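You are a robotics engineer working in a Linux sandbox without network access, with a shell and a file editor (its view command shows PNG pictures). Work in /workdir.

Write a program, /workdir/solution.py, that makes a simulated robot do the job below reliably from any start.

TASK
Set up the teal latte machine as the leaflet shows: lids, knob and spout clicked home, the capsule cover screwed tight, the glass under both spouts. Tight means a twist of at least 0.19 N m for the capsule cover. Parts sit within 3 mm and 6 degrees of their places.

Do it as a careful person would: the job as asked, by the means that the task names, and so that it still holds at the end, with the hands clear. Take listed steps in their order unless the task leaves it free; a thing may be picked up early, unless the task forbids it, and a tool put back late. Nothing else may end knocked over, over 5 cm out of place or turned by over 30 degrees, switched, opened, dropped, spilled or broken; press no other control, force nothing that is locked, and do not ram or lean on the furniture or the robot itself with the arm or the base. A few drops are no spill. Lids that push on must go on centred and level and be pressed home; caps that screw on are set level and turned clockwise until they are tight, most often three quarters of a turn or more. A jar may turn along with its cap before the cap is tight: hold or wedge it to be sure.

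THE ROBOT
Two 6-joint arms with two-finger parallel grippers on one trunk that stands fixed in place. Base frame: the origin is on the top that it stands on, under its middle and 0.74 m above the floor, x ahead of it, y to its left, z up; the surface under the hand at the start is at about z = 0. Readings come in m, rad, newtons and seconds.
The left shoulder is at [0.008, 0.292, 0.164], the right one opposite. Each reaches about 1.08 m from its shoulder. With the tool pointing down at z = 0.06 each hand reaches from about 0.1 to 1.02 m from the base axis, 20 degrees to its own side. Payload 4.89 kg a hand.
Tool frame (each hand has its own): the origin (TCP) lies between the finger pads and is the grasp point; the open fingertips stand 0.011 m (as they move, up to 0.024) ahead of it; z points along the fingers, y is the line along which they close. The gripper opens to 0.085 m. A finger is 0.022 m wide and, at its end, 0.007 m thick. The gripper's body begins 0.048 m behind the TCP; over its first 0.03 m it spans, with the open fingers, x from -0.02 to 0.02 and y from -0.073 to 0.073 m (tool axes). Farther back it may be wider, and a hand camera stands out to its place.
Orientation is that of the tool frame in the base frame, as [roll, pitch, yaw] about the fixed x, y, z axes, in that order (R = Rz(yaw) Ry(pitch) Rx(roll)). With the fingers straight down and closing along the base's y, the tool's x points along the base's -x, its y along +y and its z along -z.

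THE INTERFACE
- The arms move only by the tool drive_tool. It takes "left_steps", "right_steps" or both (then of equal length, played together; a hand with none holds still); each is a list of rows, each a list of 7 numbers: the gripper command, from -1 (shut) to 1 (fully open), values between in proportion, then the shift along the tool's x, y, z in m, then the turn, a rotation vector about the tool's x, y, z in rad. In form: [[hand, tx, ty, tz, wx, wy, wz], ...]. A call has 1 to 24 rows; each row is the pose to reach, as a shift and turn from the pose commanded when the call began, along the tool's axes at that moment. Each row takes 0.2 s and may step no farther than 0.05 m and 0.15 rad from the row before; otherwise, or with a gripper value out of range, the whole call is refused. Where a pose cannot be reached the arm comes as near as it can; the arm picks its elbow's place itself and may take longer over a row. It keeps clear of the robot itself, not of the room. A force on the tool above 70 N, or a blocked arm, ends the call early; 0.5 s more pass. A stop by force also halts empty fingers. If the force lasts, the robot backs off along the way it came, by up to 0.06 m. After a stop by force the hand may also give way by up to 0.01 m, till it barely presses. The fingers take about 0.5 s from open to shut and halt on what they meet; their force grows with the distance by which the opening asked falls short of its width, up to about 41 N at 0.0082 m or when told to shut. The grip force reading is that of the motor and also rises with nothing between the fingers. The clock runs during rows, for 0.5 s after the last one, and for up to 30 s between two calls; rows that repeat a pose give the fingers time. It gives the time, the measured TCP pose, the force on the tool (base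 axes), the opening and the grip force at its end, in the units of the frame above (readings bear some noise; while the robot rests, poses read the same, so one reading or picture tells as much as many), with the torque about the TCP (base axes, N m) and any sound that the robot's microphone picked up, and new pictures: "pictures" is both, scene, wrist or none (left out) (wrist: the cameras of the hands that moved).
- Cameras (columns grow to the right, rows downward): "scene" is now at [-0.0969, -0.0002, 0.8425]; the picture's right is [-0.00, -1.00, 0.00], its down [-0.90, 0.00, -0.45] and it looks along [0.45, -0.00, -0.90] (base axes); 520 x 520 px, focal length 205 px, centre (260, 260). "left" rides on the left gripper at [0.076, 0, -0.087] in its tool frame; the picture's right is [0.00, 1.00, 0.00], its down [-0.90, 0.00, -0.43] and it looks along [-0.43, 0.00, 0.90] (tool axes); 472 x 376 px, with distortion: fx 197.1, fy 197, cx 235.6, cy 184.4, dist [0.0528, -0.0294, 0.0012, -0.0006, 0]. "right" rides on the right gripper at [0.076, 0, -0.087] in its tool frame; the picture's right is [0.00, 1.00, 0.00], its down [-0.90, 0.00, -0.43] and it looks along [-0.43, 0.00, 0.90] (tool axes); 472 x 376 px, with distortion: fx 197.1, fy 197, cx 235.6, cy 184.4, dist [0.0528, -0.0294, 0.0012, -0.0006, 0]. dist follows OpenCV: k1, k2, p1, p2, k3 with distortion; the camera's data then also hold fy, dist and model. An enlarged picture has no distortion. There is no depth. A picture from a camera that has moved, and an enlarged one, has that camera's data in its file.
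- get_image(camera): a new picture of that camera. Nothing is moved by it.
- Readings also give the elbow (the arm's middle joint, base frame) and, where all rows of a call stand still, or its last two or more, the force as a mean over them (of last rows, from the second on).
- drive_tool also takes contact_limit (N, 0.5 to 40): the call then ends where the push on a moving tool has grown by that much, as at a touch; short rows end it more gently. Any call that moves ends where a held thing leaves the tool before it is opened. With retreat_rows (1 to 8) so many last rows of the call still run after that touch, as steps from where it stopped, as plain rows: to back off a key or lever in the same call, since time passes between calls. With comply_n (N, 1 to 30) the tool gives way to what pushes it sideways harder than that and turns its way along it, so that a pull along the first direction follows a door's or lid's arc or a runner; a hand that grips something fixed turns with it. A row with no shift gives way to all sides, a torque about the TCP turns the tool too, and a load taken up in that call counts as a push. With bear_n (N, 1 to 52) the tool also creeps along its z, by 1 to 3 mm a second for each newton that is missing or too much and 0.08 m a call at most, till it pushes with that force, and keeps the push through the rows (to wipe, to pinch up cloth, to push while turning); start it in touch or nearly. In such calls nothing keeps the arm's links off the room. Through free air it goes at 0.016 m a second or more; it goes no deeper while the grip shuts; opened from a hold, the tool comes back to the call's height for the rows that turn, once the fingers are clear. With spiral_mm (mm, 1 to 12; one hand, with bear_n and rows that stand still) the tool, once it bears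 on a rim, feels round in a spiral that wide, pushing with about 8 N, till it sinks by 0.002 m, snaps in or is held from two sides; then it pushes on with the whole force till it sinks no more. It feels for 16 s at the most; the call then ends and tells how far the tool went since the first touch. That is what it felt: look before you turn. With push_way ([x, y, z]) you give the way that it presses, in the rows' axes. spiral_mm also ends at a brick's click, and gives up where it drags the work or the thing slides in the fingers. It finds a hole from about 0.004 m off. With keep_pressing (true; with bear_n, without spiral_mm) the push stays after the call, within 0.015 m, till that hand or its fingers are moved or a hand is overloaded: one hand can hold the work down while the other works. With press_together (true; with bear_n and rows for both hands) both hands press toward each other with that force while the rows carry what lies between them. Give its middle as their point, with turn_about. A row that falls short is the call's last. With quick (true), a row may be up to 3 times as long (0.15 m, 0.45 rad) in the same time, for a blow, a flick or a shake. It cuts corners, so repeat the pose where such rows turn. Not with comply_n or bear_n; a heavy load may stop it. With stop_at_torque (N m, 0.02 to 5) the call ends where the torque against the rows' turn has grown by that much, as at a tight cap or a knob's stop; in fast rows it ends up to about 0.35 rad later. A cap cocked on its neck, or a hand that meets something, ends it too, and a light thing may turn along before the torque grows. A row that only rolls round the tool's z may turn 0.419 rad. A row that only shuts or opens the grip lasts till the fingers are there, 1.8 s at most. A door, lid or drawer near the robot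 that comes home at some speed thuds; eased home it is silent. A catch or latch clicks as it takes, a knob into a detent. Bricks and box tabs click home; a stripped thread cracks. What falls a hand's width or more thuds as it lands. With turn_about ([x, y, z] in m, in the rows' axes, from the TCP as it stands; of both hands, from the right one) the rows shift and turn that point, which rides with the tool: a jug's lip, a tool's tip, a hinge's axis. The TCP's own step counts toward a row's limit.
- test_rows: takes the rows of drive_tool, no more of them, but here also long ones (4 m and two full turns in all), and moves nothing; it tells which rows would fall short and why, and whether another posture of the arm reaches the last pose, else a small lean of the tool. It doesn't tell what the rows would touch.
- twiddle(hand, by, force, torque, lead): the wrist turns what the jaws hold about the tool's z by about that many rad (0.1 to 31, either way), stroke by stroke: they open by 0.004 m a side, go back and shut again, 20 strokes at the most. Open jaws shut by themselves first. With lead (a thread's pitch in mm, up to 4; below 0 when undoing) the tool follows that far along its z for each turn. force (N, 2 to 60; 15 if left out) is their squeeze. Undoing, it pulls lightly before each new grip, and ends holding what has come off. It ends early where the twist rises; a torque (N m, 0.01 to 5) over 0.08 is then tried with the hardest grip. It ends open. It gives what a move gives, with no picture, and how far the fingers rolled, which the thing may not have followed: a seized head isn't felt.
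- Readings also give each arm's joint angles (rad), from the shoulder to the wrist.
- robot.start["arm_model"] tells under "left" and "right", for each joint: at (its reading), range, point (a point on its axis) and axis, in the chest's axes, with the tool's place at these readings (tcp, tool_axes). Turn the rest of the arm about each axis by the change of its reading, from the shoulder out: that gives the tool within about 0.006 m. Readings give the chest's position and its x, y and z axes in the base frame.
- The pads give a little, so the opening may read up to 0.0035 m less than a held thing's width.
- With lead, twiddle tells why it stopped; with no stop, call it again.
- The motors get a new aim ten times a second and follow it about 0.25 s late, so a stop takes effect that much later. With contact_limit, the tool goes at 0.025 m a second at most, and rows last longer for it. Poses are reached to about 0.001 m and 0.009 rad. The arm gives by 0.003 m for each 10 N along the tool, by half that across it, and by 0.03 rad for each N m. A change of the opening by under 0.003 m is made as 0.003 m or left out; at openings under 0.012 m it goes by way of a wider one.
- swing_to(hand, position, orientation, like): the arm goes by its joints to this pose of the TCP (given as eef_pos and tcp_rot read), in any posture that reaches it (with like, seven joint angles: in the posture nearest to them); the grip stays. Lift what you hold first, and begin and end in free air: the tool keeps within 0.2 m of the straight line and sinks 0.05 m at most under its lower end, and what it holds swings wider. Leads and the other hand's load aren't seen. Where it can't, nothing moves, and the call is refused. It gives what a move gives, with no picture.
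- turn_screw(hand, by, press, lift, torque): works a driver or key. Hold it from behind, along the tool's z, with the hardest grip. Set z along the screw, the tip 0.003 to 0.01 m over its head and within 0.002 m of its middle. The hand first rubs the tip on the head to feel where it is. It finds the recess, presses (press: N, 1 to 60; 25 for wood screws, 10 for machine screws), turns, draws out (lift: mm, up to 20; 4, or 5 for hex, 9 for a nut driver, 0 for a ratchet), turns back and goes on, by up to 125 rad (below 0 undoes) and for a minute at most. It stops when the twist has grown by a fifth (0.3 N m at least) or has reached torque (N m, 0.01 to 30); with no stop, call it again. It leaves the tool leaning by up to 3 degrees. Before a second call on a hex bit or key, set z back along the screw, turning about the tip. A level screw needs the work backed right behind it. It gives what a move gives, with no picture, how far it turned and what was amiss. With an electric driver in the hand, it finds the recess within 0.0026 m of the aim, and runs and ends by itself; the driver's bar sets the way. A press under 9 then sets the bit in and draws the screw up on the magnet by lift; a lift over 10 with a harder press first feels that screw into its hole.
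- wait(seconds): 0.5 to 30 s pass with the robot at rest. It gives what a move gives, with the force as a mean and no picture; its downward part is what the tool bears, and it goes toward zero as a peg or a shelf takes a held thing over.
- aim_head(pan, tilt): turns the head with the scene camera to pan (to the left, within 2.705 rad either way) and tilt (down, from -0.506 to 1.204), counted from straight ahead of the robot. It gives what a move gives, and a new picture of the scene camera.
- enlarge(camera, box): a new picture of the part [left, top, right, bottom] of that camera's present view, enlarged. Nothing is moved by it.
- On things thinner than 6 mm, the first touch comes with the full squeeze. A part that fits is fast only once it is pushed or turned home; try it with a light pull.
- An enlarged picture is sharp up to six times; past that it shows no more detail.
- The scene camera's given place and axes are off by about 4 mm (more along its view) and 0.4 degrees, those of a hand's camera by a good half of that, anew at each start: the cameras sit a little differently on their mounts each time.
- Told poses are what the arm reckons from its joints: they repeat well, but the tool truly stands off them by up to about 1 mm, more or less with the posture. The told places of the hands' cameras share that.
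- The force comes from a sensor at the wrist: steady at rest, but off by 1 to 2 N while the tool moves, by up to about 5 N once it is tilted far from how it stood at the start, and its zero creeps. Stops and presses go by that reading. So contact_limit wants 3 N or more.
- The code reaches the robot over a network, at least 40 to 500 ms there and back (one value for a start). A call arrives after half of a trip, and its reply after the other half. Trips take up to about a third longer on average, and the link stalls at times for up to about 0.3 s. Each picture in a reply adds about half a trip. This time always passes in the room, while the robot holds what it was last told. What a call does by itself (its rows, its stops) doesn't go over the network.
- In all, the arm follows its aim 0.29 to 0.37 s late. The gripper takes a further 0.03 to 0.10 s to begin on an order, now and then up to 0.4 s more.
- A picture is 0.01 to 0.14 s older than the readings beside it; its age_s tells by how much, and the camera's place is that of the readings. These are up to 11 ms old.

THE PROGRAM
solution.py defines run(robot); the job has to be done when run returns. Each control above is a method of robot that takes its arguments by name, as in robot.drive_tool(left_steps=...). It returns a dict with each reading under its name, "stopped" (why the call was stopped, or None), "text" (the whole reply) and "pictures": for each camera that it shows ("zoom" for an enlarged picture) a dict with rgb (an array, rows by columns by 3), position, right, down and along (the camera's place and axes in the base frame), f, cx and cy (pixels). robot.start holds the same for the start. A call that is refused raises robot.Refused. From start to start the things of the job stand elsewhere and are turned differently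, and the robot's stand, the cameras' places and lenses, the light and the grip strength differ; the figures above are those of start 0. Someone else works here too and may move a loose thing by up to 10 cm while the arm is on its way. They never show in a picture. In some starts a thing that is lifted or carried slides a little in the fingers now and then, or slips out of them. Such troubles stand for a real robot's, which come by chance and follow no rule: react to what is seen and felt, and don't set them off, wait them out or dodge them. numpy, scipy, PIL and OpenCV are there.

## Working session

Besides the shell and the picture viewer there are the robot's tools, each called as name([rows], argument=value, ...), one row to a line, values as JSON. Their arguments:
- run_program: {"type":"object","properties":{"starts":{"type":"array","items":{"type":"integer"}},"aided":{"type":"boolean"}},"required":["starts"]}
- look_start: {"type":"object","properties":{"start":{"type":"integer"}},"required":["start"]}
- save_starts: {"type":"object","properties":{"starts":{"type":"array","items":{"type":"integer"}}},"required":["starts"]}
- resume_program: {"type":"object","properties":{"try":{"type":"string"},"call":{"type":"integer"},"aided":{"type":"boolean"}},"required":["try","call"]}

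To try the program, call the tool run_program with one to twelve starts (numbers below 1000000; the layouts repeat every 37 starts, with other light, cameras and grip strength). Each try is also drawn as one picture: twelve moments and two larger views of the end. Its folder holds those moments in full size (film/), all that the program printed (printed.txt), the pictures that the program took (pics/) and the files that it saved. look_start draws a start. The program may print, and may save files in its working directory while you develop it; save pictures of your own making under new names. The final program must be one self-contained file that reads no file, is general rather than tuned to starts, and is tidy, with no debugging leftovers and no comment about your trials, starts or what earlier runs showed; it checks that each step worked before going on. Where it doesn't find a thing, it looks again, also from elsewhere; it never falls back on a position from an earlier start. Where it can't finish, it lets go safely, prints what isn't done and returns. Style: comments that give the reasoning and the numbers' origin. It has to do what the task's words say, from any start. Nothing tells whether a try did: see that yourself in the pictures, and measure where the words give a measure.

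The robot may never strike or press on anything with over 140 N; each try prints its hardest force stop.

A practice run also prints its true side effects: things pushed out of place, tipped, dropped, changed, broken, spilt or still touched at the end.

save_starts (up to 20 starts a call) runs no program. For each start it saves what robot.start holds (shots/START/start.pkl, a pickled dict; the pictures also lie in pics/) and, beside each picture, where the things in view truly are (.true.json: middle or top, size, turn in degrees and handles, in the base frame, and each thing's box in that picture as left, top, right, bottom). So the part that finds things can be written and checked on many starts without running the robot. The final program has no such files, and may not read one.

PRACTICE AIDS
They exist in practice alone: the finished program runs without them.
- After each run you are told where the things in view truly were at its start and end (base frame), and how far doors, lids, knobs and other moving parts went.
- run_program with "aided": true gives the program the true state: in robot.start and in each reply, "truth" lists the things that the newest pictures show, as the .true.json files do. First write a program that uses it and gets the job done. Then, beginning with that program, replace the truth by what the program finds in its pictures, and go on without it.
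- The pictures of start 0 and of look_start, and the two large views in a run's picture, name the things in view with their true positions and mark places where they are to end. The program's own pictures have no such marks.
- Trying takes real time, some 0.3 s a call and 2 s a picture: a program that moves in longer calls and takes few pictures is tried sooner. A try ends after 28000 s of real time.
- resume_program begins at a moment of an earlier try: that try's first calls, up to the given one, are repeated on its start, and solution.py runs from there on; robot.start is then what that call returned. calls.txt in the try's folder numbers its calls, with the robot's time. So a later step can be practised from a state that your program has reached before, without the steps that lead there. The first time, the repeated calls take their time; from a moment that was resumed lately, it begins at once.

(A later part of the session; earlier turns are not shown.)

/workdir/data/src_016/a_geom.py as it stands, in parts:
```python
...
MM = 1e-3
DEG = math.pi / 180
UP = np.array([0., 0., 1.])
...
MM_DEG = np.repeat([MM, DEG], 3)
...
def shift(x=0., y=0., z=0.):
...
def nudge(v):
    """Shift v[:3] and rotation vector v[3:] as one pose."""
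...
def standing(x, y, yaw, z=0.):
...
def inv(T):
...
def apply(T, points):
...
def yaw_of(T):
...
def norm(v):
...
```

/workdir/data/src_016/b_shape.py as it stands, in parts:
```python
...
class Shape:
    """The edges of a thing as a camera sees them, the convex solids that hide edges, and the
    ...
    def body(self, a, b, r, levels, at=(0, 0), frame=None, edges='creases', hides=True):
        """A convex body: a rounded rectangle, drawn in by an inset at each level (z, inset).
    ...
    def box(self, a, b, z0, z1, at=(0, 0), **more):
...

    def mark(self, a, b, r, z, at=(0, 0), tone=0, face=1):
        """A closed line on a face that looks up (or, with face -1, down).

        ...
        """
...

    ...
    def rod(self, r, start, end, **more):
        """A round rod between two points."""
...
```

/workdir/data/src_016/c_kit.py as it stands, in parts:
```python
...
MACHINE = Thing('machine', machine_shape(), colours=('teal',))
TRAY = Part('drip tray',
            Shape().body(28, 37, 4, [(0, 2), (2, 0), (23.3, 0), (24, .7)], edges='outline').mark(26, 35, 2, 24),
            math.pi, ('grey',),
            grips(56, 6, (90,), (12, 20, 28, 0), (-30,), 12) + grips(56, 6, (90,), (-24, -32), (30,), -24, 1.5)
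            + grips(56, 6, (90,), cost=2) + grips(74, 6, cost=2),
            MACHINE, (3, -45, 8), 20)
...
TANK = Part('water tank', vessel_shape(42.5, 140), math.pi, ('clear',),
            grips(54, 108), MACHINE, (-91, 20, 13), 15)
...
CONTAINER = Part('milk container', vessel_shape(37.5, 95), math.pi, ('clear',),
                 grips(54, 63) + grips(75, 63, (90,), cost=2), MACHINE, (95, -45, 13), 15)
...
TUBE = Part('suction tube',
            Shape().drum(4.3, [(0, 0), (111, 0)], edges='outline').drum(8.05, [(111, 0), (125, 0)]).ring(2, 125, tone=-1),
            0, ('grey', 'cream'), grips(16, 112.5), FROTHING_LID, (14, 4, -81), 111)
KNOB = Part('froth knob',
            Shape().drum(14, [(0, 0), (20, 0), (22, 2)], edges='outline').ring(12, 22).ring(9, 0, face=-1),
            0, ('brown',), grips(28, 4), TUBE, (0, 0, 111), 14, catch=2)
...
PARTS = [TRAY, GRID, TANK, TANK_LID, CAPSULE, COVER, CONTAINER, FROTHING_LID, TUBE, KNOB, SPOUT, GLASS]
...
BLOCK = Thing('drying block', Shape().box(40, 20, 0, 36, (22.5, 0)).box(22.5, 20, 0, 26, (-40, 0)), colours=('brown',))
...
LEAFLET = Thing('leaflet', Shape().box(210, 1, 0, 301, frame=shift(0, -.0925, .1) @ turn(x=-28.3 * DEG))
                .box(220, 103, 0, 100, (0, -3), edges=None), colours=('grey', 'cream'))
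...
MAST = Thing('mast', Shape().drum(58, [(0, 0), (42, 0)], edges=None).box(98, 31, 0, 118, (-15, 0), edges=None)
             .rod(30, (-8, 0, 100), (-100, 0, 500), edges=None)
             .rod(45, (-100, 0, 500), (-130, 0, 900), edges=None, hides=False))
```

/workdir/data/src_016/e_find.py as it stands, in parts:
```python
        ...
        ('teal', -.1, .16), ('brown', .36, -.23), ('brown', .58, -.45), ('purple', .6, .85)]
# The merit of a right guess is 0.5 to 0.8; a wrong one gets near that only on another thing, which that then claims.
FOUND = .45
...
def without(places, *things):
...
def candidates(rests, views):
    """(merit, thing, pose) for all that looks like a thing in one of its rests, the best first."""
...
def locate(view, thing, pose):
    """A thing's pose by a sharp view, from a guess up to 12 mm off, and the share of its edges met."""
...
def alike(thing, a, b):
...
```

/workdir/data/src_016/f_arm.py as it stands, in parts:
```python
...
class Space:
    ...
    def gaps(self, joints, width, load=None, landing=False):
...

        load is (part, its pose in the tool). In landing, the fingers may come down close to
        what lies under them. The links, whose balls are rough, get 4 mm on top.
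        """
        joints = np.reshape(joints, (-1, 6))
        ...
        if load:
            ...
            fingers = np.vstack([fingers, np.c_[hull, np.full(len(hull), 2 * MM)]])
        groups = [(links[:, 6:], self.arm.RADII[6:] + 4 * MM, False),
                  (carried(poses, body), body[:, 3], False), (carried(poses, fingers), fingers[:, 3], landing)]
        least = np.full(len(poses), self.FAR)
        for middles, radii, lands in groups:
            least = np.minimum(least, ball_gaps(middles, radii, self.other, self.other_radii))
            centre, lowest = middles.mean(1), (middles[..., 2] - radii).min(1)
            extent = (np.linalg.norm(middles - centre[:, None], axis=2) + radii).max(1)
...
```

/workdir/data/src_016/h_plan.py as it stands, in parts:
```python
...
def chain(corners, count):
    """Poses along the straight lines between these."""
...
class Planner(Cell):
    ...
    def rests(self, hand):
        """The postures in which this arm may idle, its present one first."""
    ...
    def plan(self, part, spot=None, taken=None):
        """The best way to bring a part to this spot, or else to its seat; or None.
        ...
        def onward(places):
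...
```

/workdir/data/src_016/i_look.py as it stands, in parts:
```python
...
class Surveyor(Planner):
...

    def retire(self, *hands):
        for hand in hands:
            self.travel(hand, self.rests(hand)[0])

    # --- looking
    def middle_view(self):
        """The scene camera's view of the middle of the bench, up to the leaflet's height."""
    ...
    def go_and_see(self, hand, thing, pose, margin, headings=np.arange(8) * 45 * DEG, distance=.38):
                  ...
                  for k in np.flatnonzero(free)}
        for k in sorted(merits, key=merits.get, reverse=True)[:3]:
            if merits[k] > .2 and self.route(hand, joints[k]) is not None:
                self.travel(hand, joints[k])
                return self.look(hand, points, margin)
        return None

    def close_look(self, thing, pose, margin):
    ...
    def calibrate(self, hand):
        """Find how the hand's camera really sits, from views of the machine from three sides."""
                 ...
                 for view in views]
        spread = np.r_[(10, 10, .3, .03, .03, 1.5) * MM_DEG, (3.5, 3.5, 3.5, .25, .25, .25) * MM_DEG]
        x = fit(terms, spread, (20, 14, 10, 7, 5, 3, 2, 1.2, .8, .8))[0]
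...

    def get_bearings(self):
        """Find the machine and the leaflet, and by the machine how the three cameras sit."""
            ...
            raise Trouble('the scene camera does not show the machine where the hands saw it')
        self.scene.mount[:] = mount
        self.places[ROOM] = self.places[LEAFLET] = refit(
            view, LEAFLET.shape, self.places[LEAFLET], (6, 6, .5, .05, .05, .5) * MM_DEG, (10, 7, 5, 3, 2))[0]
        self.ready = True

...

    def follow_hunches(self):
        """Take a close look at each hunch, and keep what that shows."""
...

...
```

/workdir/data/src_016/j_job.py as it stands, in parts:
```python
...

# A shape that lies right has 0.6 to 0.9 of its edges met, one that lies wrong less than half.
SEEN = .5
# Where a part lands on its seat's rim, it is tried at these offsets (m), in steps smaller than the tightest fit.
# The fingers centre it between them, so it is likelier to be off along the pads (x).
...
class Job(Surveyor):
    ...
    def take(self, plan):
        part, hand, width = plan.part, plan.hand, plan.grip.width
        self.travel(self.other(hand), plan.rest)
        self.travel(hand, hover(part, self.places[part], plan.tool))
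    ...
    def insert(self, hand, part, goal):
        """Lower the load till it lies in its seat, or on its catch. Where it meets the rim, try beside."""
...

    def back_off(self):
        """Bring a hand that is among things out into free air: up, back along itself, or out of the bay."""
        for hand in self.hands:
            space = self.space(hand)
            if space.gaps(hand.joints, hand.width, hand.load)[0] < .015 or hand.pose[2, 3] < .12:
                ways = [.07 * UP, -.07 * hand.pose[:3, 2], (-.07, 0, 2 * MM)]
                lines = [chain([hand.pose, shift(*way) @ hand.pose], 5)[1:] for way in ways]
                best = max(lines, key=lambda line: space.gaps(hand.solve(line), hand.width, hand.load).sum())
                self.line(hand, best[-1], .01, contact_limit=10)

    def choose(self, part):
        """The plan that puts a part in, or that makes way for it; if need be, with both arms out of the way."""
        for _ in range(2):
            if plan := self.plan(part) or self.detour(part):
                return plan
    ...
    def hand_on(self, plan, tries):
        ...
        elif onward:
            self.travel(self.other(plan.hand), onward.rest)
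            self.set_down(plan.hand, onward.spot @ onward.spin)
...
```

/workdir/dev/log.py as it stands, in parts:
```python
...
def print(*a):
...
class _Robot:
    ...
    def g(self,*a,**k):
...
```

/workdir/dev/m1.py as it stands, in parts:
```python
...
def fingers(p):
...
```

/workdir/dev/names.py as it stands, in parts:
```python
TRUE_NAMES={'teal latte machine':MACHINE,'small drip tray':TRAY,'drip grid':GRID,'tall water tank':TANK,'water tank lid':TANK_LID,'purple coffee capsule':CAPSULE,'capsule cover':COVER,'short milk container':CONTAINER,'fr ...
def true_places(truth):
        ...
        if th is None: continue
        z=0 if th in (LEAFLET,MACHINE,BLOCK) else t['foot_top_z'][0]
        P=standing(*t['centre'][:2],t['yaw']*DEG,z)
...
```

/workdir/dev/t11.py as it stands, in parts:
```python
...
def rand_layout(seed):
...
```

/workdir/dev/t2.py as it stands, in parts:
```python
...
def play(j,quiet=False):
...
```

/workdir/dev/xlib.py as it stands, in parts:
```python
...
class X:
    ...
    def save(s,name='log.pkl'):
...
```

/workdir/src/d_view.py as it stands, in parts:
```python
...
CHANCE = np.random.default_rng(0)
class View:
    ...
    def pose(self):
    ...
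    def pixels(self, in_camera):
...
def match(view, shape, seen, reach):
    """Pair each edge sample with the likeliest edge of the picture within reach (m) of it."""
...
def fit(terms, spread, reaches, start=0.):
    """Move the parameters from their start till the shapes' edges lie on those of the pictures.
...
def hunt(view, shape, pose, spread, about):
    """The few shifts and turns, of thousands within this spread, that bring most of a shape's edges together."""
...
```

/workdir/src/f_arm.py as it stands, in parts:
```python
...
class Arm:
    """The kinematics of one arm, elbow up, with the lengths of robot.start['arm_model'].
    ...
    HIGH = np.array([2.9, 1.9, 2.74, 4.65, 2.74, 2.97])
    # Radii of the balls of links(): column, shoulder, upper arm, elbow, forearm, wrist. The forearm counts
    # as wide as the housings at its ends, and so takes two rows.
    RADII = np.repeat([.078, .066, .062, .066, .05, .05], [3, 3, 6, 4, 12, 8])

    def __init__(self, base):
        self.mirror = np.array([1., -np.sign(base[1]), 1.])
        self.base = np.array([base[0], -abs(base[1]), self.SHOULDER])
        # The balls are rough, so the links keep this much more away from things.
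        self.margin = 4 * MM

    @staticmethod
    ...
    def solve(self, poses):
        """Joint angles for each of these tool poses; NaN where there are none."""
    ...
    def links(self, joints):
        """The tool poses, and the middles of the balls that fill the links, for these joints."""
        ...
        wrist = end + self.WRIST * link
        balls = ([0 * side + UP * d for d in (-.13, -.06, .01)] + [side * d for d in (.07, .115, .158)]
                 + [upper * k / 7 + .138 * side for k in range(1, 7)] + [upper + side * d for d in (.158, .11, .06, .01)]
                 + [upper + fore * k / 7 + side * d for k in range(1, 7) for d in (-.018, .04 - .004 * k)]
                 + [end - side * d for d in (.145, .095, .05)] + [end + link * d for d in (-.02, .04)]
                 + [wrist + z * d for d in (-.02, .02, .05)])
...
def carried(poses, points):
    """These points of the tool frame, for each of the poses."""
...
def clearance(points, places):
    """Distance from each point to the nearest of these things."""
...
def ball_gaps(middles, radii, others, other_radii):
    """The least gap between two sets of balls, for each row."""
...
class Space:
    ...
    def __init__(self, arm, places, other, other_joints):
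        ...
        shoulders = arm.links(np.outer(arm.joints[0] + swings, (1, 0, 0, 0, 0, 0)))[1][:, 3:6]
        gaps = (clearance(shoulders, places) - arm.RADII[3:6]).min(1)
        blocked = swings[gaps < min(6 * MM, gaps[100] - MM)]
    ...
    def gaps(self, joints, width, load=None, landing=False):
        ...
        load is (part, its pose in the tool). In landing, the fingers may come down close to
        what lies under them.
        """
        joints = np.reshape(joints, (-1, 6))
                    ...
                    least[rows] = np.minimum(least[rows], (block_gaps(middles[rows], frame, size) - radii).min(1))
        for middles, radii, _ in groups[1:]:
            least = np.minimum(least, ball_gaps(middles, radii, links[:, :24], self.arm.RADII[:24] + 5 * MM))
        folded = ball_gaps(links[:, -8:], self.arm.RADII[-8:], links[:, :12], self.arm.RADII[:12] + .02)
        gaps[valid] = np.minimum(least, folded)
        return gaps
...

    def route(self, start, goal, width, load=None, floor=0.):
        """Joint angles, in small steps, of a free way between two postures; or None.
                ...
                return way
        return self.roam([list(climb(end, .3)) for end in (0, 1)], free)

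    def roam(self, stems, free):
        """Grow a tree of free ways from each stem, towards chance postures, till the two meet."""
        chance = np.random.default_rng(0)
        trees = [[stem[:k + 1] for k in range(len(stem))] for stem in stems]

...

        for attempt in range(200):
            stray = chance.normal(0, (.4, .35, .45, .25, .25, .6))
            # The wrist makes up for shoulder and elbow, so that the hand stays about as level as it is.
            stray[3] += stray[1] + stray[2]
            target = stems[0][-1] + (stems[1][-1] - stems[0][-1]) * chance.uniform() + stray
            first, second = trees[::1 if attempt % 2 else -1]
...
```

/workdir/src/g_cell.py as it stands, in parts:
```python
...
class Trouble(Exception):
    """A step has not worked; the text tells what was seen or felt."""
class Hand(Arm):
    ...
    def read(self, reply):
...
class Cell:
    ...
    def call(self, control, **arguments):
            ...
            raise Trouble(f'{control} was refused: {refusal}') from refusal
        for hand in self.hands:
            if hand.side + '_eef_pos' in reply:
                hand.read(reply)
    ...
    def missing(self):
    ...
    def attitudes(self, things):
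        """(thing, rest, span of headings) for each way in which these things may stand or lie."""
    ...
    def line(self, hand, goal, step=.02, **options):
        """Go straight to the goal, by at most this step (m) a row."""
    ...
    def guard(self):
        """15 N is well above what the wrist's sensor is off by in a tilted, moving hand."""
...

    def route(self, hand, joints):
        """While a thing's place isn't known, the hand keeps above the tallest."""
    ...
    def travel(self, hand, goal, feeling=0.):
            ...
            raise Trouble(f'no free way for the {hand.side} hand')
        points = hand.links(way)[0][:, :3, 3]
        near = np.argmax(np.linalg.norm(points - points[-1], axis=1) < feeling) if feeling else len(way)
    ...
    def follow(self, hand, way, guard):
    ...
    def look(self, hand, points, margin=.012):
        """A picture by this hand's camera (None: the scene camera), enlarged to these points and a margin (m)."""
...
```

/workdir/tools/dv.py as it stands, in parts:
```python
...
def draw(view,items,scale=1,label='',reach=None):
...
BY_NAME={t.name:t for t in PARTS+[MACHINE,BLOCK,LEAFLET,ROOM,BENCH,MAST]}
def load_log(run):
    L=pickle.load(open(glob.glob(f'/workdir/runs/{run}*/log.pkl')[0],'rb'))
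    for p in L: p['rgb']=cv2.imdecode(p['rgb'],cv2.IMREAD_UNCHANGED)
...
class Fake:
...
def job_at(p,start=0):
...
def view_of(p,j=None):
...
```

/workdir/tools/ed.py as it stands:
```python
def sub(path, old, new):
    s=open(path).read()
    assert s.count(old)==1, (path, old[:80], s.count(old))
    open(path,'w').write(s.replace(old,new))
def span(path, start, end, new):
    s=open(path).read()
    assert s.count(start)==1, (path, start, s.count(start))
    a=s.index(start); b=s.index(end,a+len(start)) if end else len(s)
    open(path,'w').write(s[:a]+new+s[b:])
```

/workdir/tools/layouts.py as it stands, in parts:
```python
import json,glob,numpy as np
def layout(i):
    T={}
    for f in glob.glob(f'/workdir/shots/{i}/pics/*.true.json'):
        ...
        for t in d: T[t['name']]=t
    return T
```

```bash
cd /workdir && cp data/src_016/f_arm.py src/f_arm.py && cat > /tmp/e2.py <<'E'
import sys; sys.path.insert(0,'tools')
from ed import sub, span
sub('src/f_arm.py','''    # Radii of the balls of links(): column, shoulder, upper arm, elbow, forearm, wrist.
    RADII = np.repeat([.078, .066, .058, .066, .048, .05], [3, 3, 6, 4, 6, 8])
''','''    # Radii of the balls of links(): column, shoulder, upper arm, elbow, forearm, wrist.
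    RADII = np.repeat([.078, .066, .058, .066, .048, .05], [3, 3, 6, 4, 6, 8])
    # Towards things, each long link counts as thick all along as the housings at its ends.
    BULK = np.maximum(RADII, np.repeat([0, .086, 0, .082, 0, .076, 0], [4, 1, 1, 6, 3, 8, 7]))
''')
sub('src/f_arm.py','''        self.base = np.array([base[0], -abs(base[1]), self.SHOULDER])
''','''        self.base = np.array([base[0], -abs(base[1]), self.SHOULDER])
        # The balls are rough, so the links keep this much more away from things.
        self.margin = 3 * MM
''')
sub('src/f_arm.py',"[side * d for d in (.07, .115, .158)]","[side * d for d in (.07, .138, .158)]")
sub('src/f_arm.py',"[end - side * d for d in (.145, .095, .05)]","[end - side * d for d in (.127, .09, .05)]")
sub('src/f_arm.py',"gaps = (clearance(shoulders, places) - arm.RADII[3:6]).min(1)","gaps = (clearance(shoulders, places) - arm.BULK[3:6]).min(1)")
sub('src/f_arm.py','''        what lies under them. The links, whose balls are rough, get 4 mm on top.
''','''        what lies under them.
''')
sub('src/f_arm.py','''        groups = [(links[:, 6:], self.arm.RADII[6:] + 4 * MM, False),
                  (carried(poses, body), body[:, 3], False), (carried(poses, fingers), fingers[:, 3], landing)]
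        least = np.full(len(poses), self.FAR)
        for middles, radii, lands in groups:
            least = np.minimum(least, ball_gaps(middles, radii, self.other, self.other_radii))
            centre''','''        groups = [(links[:, 6:], self.arm.BULK[6:] + self.arm.margin, False),
                  (carried(poses, body), body[:, 3], False), (carried(poses, fingers), fingers[:, 3], landing)]
        least = np.minimum(self.FAR, ball_gaps(links[:, 6:], self.arm.RADII[6:] + 4 * MM, self.other, self.other_radii))
        for middles, radii, lands in groups:
            centre''')
sub('src/f_arm.py','''        for middles, radii, _ in groups[1:]:
            least = np.minimum(least, ball_gaps(middles, radii, links[:, :20], self.arm.RADII[:20] + .01))
''','''        for middles, radii, _ in groups[1:]:
            least = np.minimum(least, ball_gaps(middles, radii, self.other, self.other_radii))
            least = np.minimum(least, ball_gaps(middles, radii, links[:, :20], self.arm.RADII[:20] + .01))
''')
E
python3 /tmp/e2.py; python3 - <<'E'
exec(open('/workdir/tools/dv.py').read())
print(np.c_[np.arange(30),Arm.RADII*1e3,Arm.BULK*1e3].T)
E
(python3 dev/t2.py q 0 1 2 3 4 5 > /tmp/a.txt 2>&1 &) ; python3 dev/t2.py q 6 7 8 9 10 11 > /tmp/b.txt 2>&1; sleep 20; cat /tmp/a.txt /tmp/b.txt | cut -c1-170
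```

```text
[[ 0.  1.  2.  3.  4.  5.  6.  7.  8.  9. 10. 11. 12. 13. 14. 15. 16. 17. 18. 19. 20. 21. 22. 23. 24. 25. 26. 27. 28. 29.]
 [78. 78. 78. 66. 66. 66. 58. 58. 58. 58. 58. 58. 66. 66. 66. 66. 48. 48. 48. 48. 48. 48. 50. 50. 50. 50. 50. 50. 50. 50.]
 [78. 78. 78. 66. 86. 66. 82. 82. 82. 82. 82. 82. 66. 66. 66. 76. 76. 76. 76. 76. 76. 76. 76. 50. 50. 50. 50. 50. 50. 50.]]
layout 0 [10, 8] start gaps [array([50.]), array([45.75])]
[] 12 s
layout 1 [9, 8] start gaps [array([50.]), array([31.41])]
[] 6 s
layout 2 [6, 9] start gaps [array([50.]), array([50.])]
  * drip tray       cost  10.3 right rest   20,0.1 tilt   30 w 74 cam dir  -180 goal [280. 280.] t 2.5
['drip tray for drip tray'] 9 s
layout 3 [11, 8] start gaps [array([50.]), array([50.])]
[] 12 s
layout 4 [13, 8] start gaps [array([-5.62]), array([21.44])]
['drip grid for drip grid', 'tank lid for tank lid'] 19 s
layout 5 [12, 8] start gaps [array([50.]), array([5.58])]
[] 7 s
layout 6 [11, 8] start gaps [array([50.]), array([50.])]
['glass for drip tray'] 14 s
layout 7 [11, 8] start gaps [array([50.]), array([41.42])]
[] 9 s
layout 8 [10, 9] start gaps [array([50.]), array([32.59])]
['drip tray for drip tray', 'capsule cover for capsule cover'] 18 s
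layout 9 [10, 8] start gaps [array([50.]), array([22.])]
[] 6 s
layout 10 [10, 7] start gaps [array([50.]), array([50.])]
[] 13 s
layout 11 [11, 8] start gaps [array([24.81]), array([5.7])]
['capsule cover for drip tray'] 8 s
```

```bash
cd /workdir && (timeout 560 python3 dev/t11.py 0 25 > /tmp/a.txt 2>&1 &) ; timeout 560 python3 dev/t11.py 25 50 > /tmp/b.txt 2>&1; sleep 15; cat /tmp/a.txt /tmp/b.txt | grep seed | grep -c . ; cat /tmp/a.txt /tmp/b.txt | grep "NONE\|LOOP" | cut -c1-200; cat > /tmp/x.py <<'E'
exec(open('/workdir/tools/dv.py').read())
from layouts import layout
for i,s in ((4,0),(5,1),(11,1),(11,0)):
    j=Job(Fake(i)); j.places.update(true_places(layout(i).values())); h=j.hands[s]
    links=h.links(h.joints)[1][0]
    print(i,h.joints,sorted((round((g:=(clearance(links,{t:P})-h.BULK)[3:]).min()*1e3),int(g.argmin()+3),t.name) for t,P in j.places.items())[:2])
E
cd dev && python3 /tmp/x.py 2>&1 || (cd ..; PYTHONPATH=dev python3 /tmp/x.py)
```

```text
48
seed 7 [379.  90.] ['NONE froth knob'] 11 s
seed 13 [412.  83.] ['NONE suction tube'] 7 s
seed 29 [302.  16.] ['NONE drip tray', 'capsule cover for capsule cover', 'NONE suction tube'] 16 s
4 [-0.1   0.12  1.44  1.56  1.57 -0.1 ] [(4, 27, 'room'), (52, 4, 'tank lid')]
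5 [0.01 0.26 1.47 1.73 1.57 0.01] [(16, 29, 'room'), (78, 4, 'bench')]
11 [0.01 0.25 1.41 1.65 1.57 0.01] [(15, 27, 'room'), (78, 4, 'bench')]
11 [-0.14  0.13  1.54  1.67  1.57 -0.14] [(51, 27, 'room'), (78, 4, 'bench')]
```

```bash
cd /workdir && cat > dev/t76.py <<'E'
import sys
src=open('/workdir/dev/t11.py').read().split('for seed in')[0]
exec(src)
for seed in (7,13,29):
    for fat in (1,0):
        Arm.BULK0=getattr(Arm,'BULK0',Arm.BULK); Arm.BULK=Arm.BULK0 if fat else Arm.RADII
        j=Job(Fake(0)); j.places=rand_layout(seed)
        print(seed,fat,play(j,True),flush=True)
    j.places=rand_layout(seed); print({t.name:(P[:2,3]*1e3).round() for t,P in j.places.items() if t in (KNOB,TUBE,TRAY,MACHINE,TANK,CONTAINER,BLOCK)})
E
python3 dev/t76.py
```

```text
7 1 ['NONE froth knob']
7 0 ['NONE froth knob']
{'machine': array([379.,  90.]), 'drying block': array([ 189., -188.]), 'water tank': array([283., 441.]), 'milk container': array([150., -79.]), 'drip tray': array([508., 368.]), 'froth knob': array([115., 299.]), 'suction tube': array([ 145., -172.])}
13 1 ['NONE suction tube']
13 0 ['NONE suction tube']
{'machine': array([412.,  83.]), 'drying block': array([ 109., -218.]), 'water tank': array([112., 144.]), 'milk container': array([523., 401.]), 'drip tray': array([304., 441.]), 'froth knob': array([425., 433.]), 'suction tube': array([  64., -232.])}
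29 1 ['NONE drip tray', 'capsule cover for capsule cover', 'NONE suction tube']
29 0 ['NONE drip tray', 'capsule cover for capsule cover', 'NONE suction tube']
{'machine': array([302.,  16.]), 'drying block': array([  62., -204.]), 'water tank': array([ 366., -253.]), 'milk container': array([119., 154.]), 'drip tray': array([ 195., -396.]), 'froth knob': array([320., 335.]), 'suction tube': array([  73., -249.])}
```

```bash
cd /workdir && cat > /tmp/e3.py <<'E'
import sys; sys.path.insert(0,'tools')
from ed import sub, span
sub('src/c_kit.py',".rod(30, (-8, 0, 100), (-100, 0, 500), edges=None)",".rod(38, (-8, 0, 100), (-100, 0, 500), edges=None)")
sub('src/f_arm.py',"        chance = np.random.default_rng(0)\n","")
sub('src/f_arm.py',"stray = chance.normal","stray = CHANCE.normal")
sub('src/f_arm.py',"* chance.uniform()","* CHANCE.uniform()")
sub('src/f_arm.py',"def route(self, start, goal, width, load=None, floor=0.):","def route(self, start, goal, width, load=None, floor=0., patience=200):")
sub('src/f_arm.py',"for end in (0, 1)], free)","for end in (0, 1)], free, patience)")
sub('src/f_arm.py',"def roam(self, stems, free):","def roam(self, stems, free, patience):")
sub('src/f_arm.py',"for attempt in range(200):","for attempt in range(patience):")
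span('src/g_cell.py','    def route(self, hand, joints):','        points = hand.links(way)[0][:, :3, 3]','''    def route(self, hand, joints, patience=200):
        """While a thing's place isn't known, the hand keeps above the tallest."""
        return self.space(hand).route(hand.joints, joints, hand.width, hand.load, .25 * bool(self.missing()), patience)

    def gets_to(self, hand, postures):
        """Go to the first of these postures to which there is a free way, and tell whether there was one."""
        for joints in postures:
            if np.abs(joints - hand.joints).max() < .01:
                return True
            if (way := self.route(hand, joints)) is not None:
                self.follow(hand, way, self.guard())
                return True
        return False

    def travel(self, hand, goal, feeling=0.):
        """Go to this tool pose by a way that is clear of everything. The planner has found one before, by chance.

        Within the distance 'feeling' of the goal the hand goes slowly and stops at a touch.
        """
        way = self.route(hand, hand.solve(goal)[0], 1000)
        if way is None:
            raise Trouble(f'no free way for the {hand.side} hand')
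''')
sub('src/i_look.py','''    def retire(self, *hands):
        for hand in hands:
            self.travel(hand, self.rests(hand)[0])
''','''    def idle(self, hand, rests):
        """Bring an arm into one of these rests; if need be, the other arm makes way first."""
        other = self.other(hand)
        for aside in [other.joints, *self.rests(other)[:5]]:
            if self.gets_to(other, [aside]) and self.gets_to(hand, rests):
                return
        raise Trouble(f'no free way for the {hand.side} hand')

    def retire(self, *hands):
        for hand in hands:
            self.idle(hand, self.rests(hand)[:6])
''')
sub('src/i_look.py','''        for k in sorted(merits, key=merits.get, reverse=True)[:3]:
            if merits[k] > .2 and self.route(hand, joints[k]) is not None:
                self.travel(hand, joints[k])
                return self.look(hand, points, margin)
        return None
''','''        best = [joints[k] for k in sorted(merits, key=merits.get, reverse=True)[:3] if merits[k] > .2]
        return self.look(hand, points, margin) if self.gets_to(hand, best) else None
''')
span('src/i_look.py','''        spread = np.r_[(10, 10, .3''','''    def get_bearings''','''        spread = np.r_[(10, 10, .3, .03, .03, 1) * MM_DEG, (3.5, 3.5, 3.5, .25, .25, .25) * MM_DEG]
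        # By the scene camera the machine may be 20 mm off, as far as from one of its edges to the next.
        starts = [np.zeros(6)] + [x for view in views for x in hunt(view, MACHINE.shape, machine, spread[:6], machine)[:2]]
        x, met = max((fit(terms, spread, (7, 5, 3, 2, 1.2, .8, .8), np.r_[start, np.zeros(6)]) for start in starts),
                     key=lambda result: result[1])
        if len(views) < 2 or met < SEEN:
            raise Trouble(f'the {hand.side} camera does not show the machine where it was found')
        hand.camera.mount[:] = x[6:]
        self.places[MACHINE] = machine @ nudge(x[:6])

''')
span('src/i_look.py','''        for hand in self.hands:
            self.calibrate(hand)''','''        self.scene.mount[:] = mount''','''        guessed = self.places[MACHINE]
        for hand in self.hands:
            self.calibrate(hand)
        self.retire(*self.hands)
        view, machine = self.middle_view(), self.places[MACHINE]
        # The scene camera's error shifts all things about alike.
        error = shift(*machine[:3, 3] - guessed[:3, 3])
        self.hunches = [(thing, error @ pose) for thing, pose in self.hunches]
        start = np.r_[(inv(view.told) @ error @ view.pose)[:3, 3], view.mount[3:]]
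        mount, met = fit([(view, MACHINE.shape, lambda x: inv(view.told @ nudge(x)) @ machine)],
                         (4, 4, 6, .4, .4, .4) * MM_DEG, (5, 5, 3, 2, 1.2, 1), start)
        if met < SEEN:
            raise Trouble('the scene camera does not show the machine where the hands saw it')
''')
sub('src/i_look.py',"view, LEAFLET.shape, self.places[LEAFLET], (6, 6","view, LEAFLET.shape, error @ self.places[LEAFLET], (6, 6")
sub('src/j_job.py','''# A shape that lies right has 0.6 to 0.9 of its edges met, one that lies wrong less than half.
SEEN = .5
''','')
sub('src/e_find.py','''# The merit of a right guess''','''# A shape that lies right has 0.6 to 0.9 of its edges met, one that lies wrong less than half.
SEEN = .5
# The merit of a right guess''')
s=open('src/j_job.py').read()
s=s.replace("self.travel(self.other(hand), plan.rest)","self.idle(self.other(hand), [plan.rest])").replace("self.travel(self.other(plan.hand), onward.rest)","self.idle(self.other(plan.hand), [onward.rest])")
open('src/j_job.py','w').write(s)
span('src/j_job.py','    def back_off(self):','    def choose(self, part):','''    def back_off(self):
        """Bring a hand that is among things out into free air: up, back along itself, or out of the bay."""
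        for hand in self.hands:
            space = self.space(hand)
            here = space.gaps(hand.joints, hand.width, hand.load)[0]
            if here < .015 or hand.pose[2, 3] < .12:
                lines = [chain([hand.pose, shift(*length * way) @ hand.pose], 5)[1:]
                         for way in (UP, -hand.pose[:3, 2], np.array([-1, 0, .03])) for length in (.07, .03)]
                gaps = np.array([space.gaps(hand.solve(line), hand.width, hand.load) for line in lines])
                merits = np.where(gaps.min(1) > min(here, 0) - 2 * MM, gaps.sum(1), -np.inf)
                if np.isfinite(merits.max()):
                    self.line(hand, lines[merits.argmax()][-1], .01, contact_limit=10)

''')
E
python3 /tmp/e3.py; grep -n "travel(" src/*.py dev/sabo.py; sed -n '/def calibrate/,/self.ready = True/p' src/i_look.py
```

```text
src/g_cell.py:203:    def travel(self, hand, goal, feeling=0.):
src/j_job.py:59:        self.travel(hand, hover(part, self.places[part], plan.tool))
src/j_job.py:88:        self.travel(hand, hand.carrying_to(self.way_in(part, spot)[0]), .05)
src/j_job.py:109:        self.travel(hand, hand.carrying_to(self.way_in(part, self.seat_of(part) @ plan.spin)[0]), .11)
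src/j_job.py:172:        self.travel(hand, way[0])
src/j_job.py:207:        self.travel(hand, above)
dev/sabo.py:17:                job.travel(hand,q)
    def calibrate(self, hand):
        """Find how the hand's camera really sits, from views of the machine from three sides."""
        machine = self.places[MACHINE]
        headings = yaw_of(machine) + (90 - hand.mirror[1] * np.array([0, -80, 80])) * DEG
        views = list(filter(None, (self.go_and_see(hand, MACHINE, machine, .02, heading + np.array([0, -.3, .3]), .33)
                                   for heading in headings)))
        terms = [(view, MACHINE.shape, lambda x, view=view: inv(view.told @ nudge(x[6:])) @ machine @ nudge(x[:6]))
                 for view in views]
        spread = np.r_[(10, 10, .3, .03, .03, 1) * MM_DEG, (3.5, 3.5, 3.5, .25, .25, .25) * MM_DEG]
        # By the scene camera the machine may be 20 mm off, as far as from one of its edges to the next.
        starts = [np.zeros(6)] + [x for view in views for x in hunt(view, MACHINE.shape, machine, spread[:6], machine)[:2]]
        x, met = max((fit(terms, spread, (7, 5, 3, 2, 1.2, .8, .8), np.r_[start, np.zeros(6)]) for start in starts),
                     key=lambda result: result[1])
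        if len(views) < 2 or met < SEEN:
            raise Trouble(f'the {hand.side} camera does not show the machine where it was found')
        hand.camera.mount[:] = x[6:]
        self.places[MACHINE] = machine @ nudge(x[:6])

    def get_bearings(self):
        """Find the machine and the leaflet, and by the machine how the three cameras sit."""
        for thing in (MACHINE, LEAFLET, ROOM):
            self.places.pop(thing, None)
        views = [self.middle_view()]
        for hand in (*self.hands, None):
            for worth, thing, pose in candidates(self.attitudes([MACHINE, LEAFLET]), views):
                if worth > FOUND and vacant(thing, pose, self.places):
                    self.places.setdefault(thing, pose)
            if MACHINE in self.places and LEAFLET in self.places:
                break
            if hand is None:
                raise Trouble('the machine and its leaflet are not both in sight')
            self.retire(hand)
            views = [self.middle_view(), self.look(hand, [(.2, -.5, 0), (.2, .5, 0), (.7, 0, .4)], 0)]
        self.places[ROOM] = self.places[LEAFLET]
        # The hunches keep the shoulders off the tall things while the hands go round the machine.
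        self.hunches = []
        self.suspect(self.tiles())
        guessed = self.places[MACHINE]
        for hand in self.hands:
            self.calibrate(hand)
        self.retire(*self.hands)
        view, machine = self.middle_view(), self.places[MACHINE]
        # The scene camera's error shifts all things about alike.
        error = shift(*machine[:3, 3] - guessed[:3, 3])
        self.hunches = [(thing, error @ pose) for thing, pose in self.hunches]
        start = np.r_[(inv(view.told) @ error @ view.pose)[:3, 3], view.mount[3:]]
        mount, met = fit([(view, MACHINE.shape, lambda x: inv(view.told @ nudge(x)) @ machine)],
                         (4, 4, 6, .4, .4, .4) * MM_DEG, (5, 5, 3, 2, 1.2, 1), start)
        if met < SEEN:
            raise Trouble('the scene camera does not show the machine where the hands saw it')
        self.scene.mount[:] = mount
        self.places[ROOM] = self.places[LEAFLET] = refit(
            view, LEAFLET.shape, error @ self.places[LEAFLET], (6, 6, .5, .05, .05, .5) * MM_DEG, (10, 7, 5, 3, 2))[0]
        self.ready = True
```

```bash
cd /workdir && cat > dev/t77.py <<'E'
exec(open('/workdir/tools/dv.py').read())
import time
rng=np.random.default_rng(int(sys.argv[1]))
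_fit=fit; last={}
def fit(*a):
    r=_fit(*a); last['met']=max(last.get('met',0),r[1]); return r
for run in sorted(glob.glob('/workdir/runs/01[56]_*'))[int(sys.argv[1])::2]:
    L=load_log(os.path.basename(run)); TP=true_places(L[0]['truth'].values()); M=TP[MACHINE]
    pics=[p for p in L if p['cam']=='left' and p['stage']=='go_and_see'][:3]
    out=[]
    for k in range(5):
        d=rng.normal(0,12*MM,2); guess=standing(M[0,3]+d[0],M[1,3]+d[1],yaw_of(M)+rng.normal(0,.6)*DEG)
        j=job_at(pics[0]); h=j.hands[0]; h.camera.mount[:]=0; j.places[MACHINE]=guess
        views=[]
        for p in pics:
            jj,hh,v=view_of(p); v.mount=h.camera.mount; v.places=j.places; views.append(v)
        it=iter(views); j.go_and_see=lambda *a:next(it); last.clear(); t0=time.process_time()
        try: j.calibrate(h); e=norm(j.places[MACHINE][:2,3]-M[:2,3])*1e3
        except Trouble: e=-1
        out.append(f"{norm(d)*1e3:.0f}->{e:.1f}({last['met']:.2f})")
    # scene
    ps=[p for p in L if p['cam']=='scene' and p['stage']=='get_bearings' and p['n']>15][-1]
    jj,_,view=view_of(L[0]); view.mount[:]=0; guessed=max((c for c in candidates(jj.attitudes([MACHINE]),[view])),key=lambda c:c[0])[2]
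    jj,_,view=view_of(ps); view.mount[:]=0; machine=jj.places[MACHINE]
    error=shift(*machine[:3,3]-guessed[:3,3]); start=np.r_[(inv(view.told)@error@view.pose)[:3,3],view.mount[3:]]
    mount,met=_fit([(view,MACHINE.shape,lambda x:inv(view.told@nudge(x))@machine)],(4,4,6,.4,.4,.4)*MM_DEG,(5,5,3,2,1.2,1),start)
    print(os.path.basename(run),*out,f'{time.process_time()-t0:.0f}s scene {met:.2f}',mount/MM_DEG,flush=True)
E
(python3 dev/t77.py 0 > /tmp/a.txt 2>&1 &) ; python3 dev/t77.py 1 > /tmp/b.txt 2>&1; sleep 10; cat /tmp/a.txt /tmp/b.txt
```

```text
015_start111 2->0.5(0.74) 7->0.5(0.74) 19->0.5(0.74) 17->0.5(0.74) 28->0.5(0.74) 7s scene 0.76 [-0.39 -1.46 -4.9   0.45 -0.27 -0.11]
015_start114 11->0.3(0.70) 13->0.4(0.70) 18->0.3(0.70) 11->0.3(0.70) 12->0.4(0.70) 7s scene 0.77 [ 3.05 -0.77  2.5   0.01 -0.1  -0.53]
016_start148 12->1.3(0.68) 7->1.3(0.68) 8->1.3(0.68) 23->1.3(0.68) 19->1.3(0.68) 7s scene 0.77 [-0.22 -1.3  -2.97  0.08  0.5  -0.01]
016_start150 18->1.4(0.68) 27->1.4(0.68) 14->1.4(0.68) 16->1.4(0.68) 16->1.4(0.68) 7s scene 0.76 [ 1.67  2.13 -7.19 -0.28  0.24  0.03]
016_start152 15->0.1(0.69) 7->0.1(0.69) 25->0.1(0.69) 26->0.1(0.69) 14->0.1(0.69) 7s scene 0.75 [ 2.43  1.47 -1.97  0.55  0.09 -0.41]
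016_start154 18->0.2(0.73) 24->0.2(0.73) 9->0.2(0.73) 17->0.2(0.73) 18->0.2(0.73) 6s scene 0.74 [ 1.7   1.4  -6.11 -0.16  0.    0.03]
016_start156 19->0.6(0.70) 9->0.6(0.70) 7->0.6(0.70) 18->0.6(0.70) 13->0.6(0.70) 6s scene 0.80 [-1.7   2.3  -0.11  0.19  0.15  0.34]
016_start158 18->0.9(0.75) 27->0.9(0.75) 2->0.9(0.75) 12->0.9(0.75) 13->0.9(0.75) 7s scene 0.76 [-3.32  0.6   4.94 -0.03  0.15 -0.28]
015_start112 11->0.6(0.65) 19->0.6(0.65) 9->0.6(0.65) 4->0.6(0.65) 9->0.6(0.65) 7s scene 0.77 [ 1.55  2.15 -2.86  0.29  0.01 -0.13]
015_start118 7->0.8(0.66) 10->0.8(0.66) 16->0.8(0.66) 40->0.8(0.66) 6->0.8(0.66) 7s scene 0.70 [-1.18  1.92 -7.51  0.01  0.33  0.45]
016_start149 29->0.3(0.73) 26->0.3(0.73) 21->0.3(0.73) 15->0.3(0.73) 11->0.3(0.73) 7s scene 0.75 [-0.53 -1.56 -1.88  0.05  0.   -0.12]
016_start151 1->0.8(0.70) 13->0.8(0.70) 13->0.8(0.70) 17->0.8(0.70) 15->0.8(0.70) 7s scene 0.72 [ 2.69 -0.4   2.4   0.13  0.12 -0.43]
016_start153 3->0.9(0.70) 14->0.9(0.70) 10->0.9(0.70) 15->0.9(0.70) 13->0.9(0.70) 7s scene 0.71 [-6.   -0.79 -6.12  0.33 -0.08  0.04]
016_start155 12->0.3(0.71) 6->0.3(0.71) 20->0.3(0.71) 13->0.3(0.71) 5->0.3(0.71) 6s scene 0.74 [-2.16  2.64 -6.94  0.09  0.03 -0.33]
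016_start157 11->1.1(0.64) 13->1.0(0.64) 2->1.0(0.64) 9->1.1(0.64) 8->1.1(0.64) 6s scene 0.75 [-4.53  1.5   7.38 -0.15 -0.42 -0.43]
016_start159 11->0.8(0.67) 21->0.9(0.67) 3->0.8(0.67) 0->0.8(0.67) 14->0.8(0.67) 7s scene 0.78 [ 0.22  5.34 -4.41 -0.54 -0.16  0.05]
```

```bash
cd /workdir && cat > /tmp/e4.py <<'E'
import sys; sys.path.insert(0,'tools')
from ed import sub, span
sub('src/b_shape.py','''    def mark(self, a, b, r''','''    def hollow(self, a, b, floor, top, wall):
        """Give a body that hides nothing by itself a floor and four walls that do. a, b: half its inner sizes."""
        blocks = list(self.blocks)
        self.box(a, b, 0, floor, edges=None)
        for side in (-1, 1):
            self.box(wall / 2, b, floor, top, (side * (a + wall / 2), 0), edges=None)
            self.box(a, wall / 2, floor, top, (0, side * (b + wall / 2)), edges=None)
        self.blocks = blocks
        return self

    def mark(self, a, b, r''')
E
python3 /tmp/e4.py; cat > dev/mkatt.py <<'E'
# all hand pictures of loose things with their truth, for attitude tests
exec(open('/workdir/tools/dv.py').read())
out=[]
for run in sorted(glob.glob('/workdir/runs/01[4-9]_*')):
    if not os.path.exists(run+'/log.pkl'): continue
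    fits=sorted(os.listdir(run+'/fits')); L=pickle.load(open(run+'/log.pkl','rb'))
    for p in L:
        if p['cam']=='scene' or p['kind']!='zoom' or p['stage'] not in ('measure','go_and_see','follow_hunches'): continue
        for f in fits:
            if f.startswith(f"{p['n']:04d}_"):
                name=f[5:-4].replace('_',' ')
                t=[t for n,t in p['truth'].items() if TRUE_NAMES.get(n) is BY_NAME.get(name) and n in p['seen']]
                if t and BY_NAME[name] in PARTS and name not in p.get('seated',[]) and t[0]['foot_top_z'][0]<.002:
                    out.append(dict(p,name=name,true=t[0],run=os.path.basename(run),truth={}))
pickle.dump(out,open('/workdir/data/att.pkl','wb'))
from collections import Counter
print(sorted(Counter((p['name'],round(p['true']['tilt']/15)*15) for p in out).items()))
E
python3 dev/mkatt.py; ls -la data/att.pkl
```

```text
[(('capsule', 0), 80), (('capsule cover', 0), 98), (('capsule cover', 90), 21), (('capsule cover', 105), 1), (('capsule cover', 150), 11), (('drip grid', 0), 68), (('drip grid', 90), 12), (('drip tray', 0), 101), (('drip tray', 90), 65), (('drip tray', 180), 6), (('froth knob', 0), 86), (('froth knob', 90), 19), (('froth knob', 180), 19), (('frothing lid', 0), 91), (('glass', 0), 64), (('milk container', 0), 83), (('milk container', 90), 9), (('milk spout', 90), 101), (('milk spout', 165), 11), (('suction tube', 90), 8), (('tank lid', 0), 80), (('tank lid', 150), 5), (('water tank', 0), 65), (('water tank', 90), 6)]
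-rw-r--r-- 1 agent agent 244393780 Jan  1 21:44 data/att.pkl
```

```bash
cd /workdir && cat > dev/t78.py <<'E'
exec(open('/workdir/tools/dv.py').read())
D=[p for p in pickle.load(open('data/att.pkl','rb')) if p['name']=='drip tray' and p['true']['tilt']==0 and p['stage']=='measure'][::3]
V=[]
for p in D:
    p['rgb']=cv2.imdecode(p['rgb'],cv2.IMREAD_UNCHANGED); j,h,v=view_of(p); v.places=without(v.places,TRAY)
    t=p['true']; T,met=locate(v,TRAY,standing(*t['centre'][:2],t['yaw']*DEG)); V.append((v,T))
print(len(V))
for z in (1.5,2,2.5,3,3.5,4,5):
    row=[]
    for a in (22,22.5,23,23.5,24,24.5,25,25.5,26):
        sh=Shape().hollow(25.6,34.6,z-.5,24,2.4).mark(a,a+9,0,z)
        ms=[]
        for v,T in V:
            m=match(v,sh,inv(v.pose)@T,1*MM)
            if m:
                gap=((v.pixels(apply(inv(v.pose)@T,m['points']))-m['found'])*m['normals']).sum(1)*m['metres']
                ms.append((m['weight']*np.exp(-(gap/.7e-3)**2)).sum()/m['full'].sum())
        row.append(np.mean(ms))
    print(z,np.array(row))
ims=[draw(v,[(Shape().hollow(25.6,34.6,2,24,2.4).mark(24,33,0,2.5),inv(v.pose)@T)]) for v,T in V[::3][:6]]
for k,im in enumerate(ims): im.save(f'pics/t{k}.png')
E
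python3 dev/t78.py; python3 tools/mont.py 3 440 pics/t[0-5].png
```

```text
20
1.5 [0.13 0.12 0.16 0.25 0.33 0.34 0.34 0.3   nan]
2 [0.13 0.12 0.18 0.28 0.34 0.33 0.33 0.33  nan]
2.5 [0.12 0.13 0.2  0.31 0.35 0.33 0.37 0.39  nan]
3 [0.13 0.14 0.23 0.33 0.36 0.39 0.44 0.43  nan]
3.5 [0.14 0.16 0.25 0.36 0.42 0.48 0.51 0.45  nan]
4 [0.15 0.18 0.32 0.47 0.53 0.54 0.53 0.44  nan]
5 [0.31 0.42 0.54 0.56 0.52 0.54 0.48 0.4   nan]
numpy/_core/fromnumeric.py:3860: RuntimeWarning: Mean of empty slice.
  return _methods._mean(a, axis=axis, dtype=dtype,
numpy/_core/_methods.py:144: RuntimeWarning: invalid value encountered in scalar divide
  ret = ret.dtype.type(ret / rcount)
```

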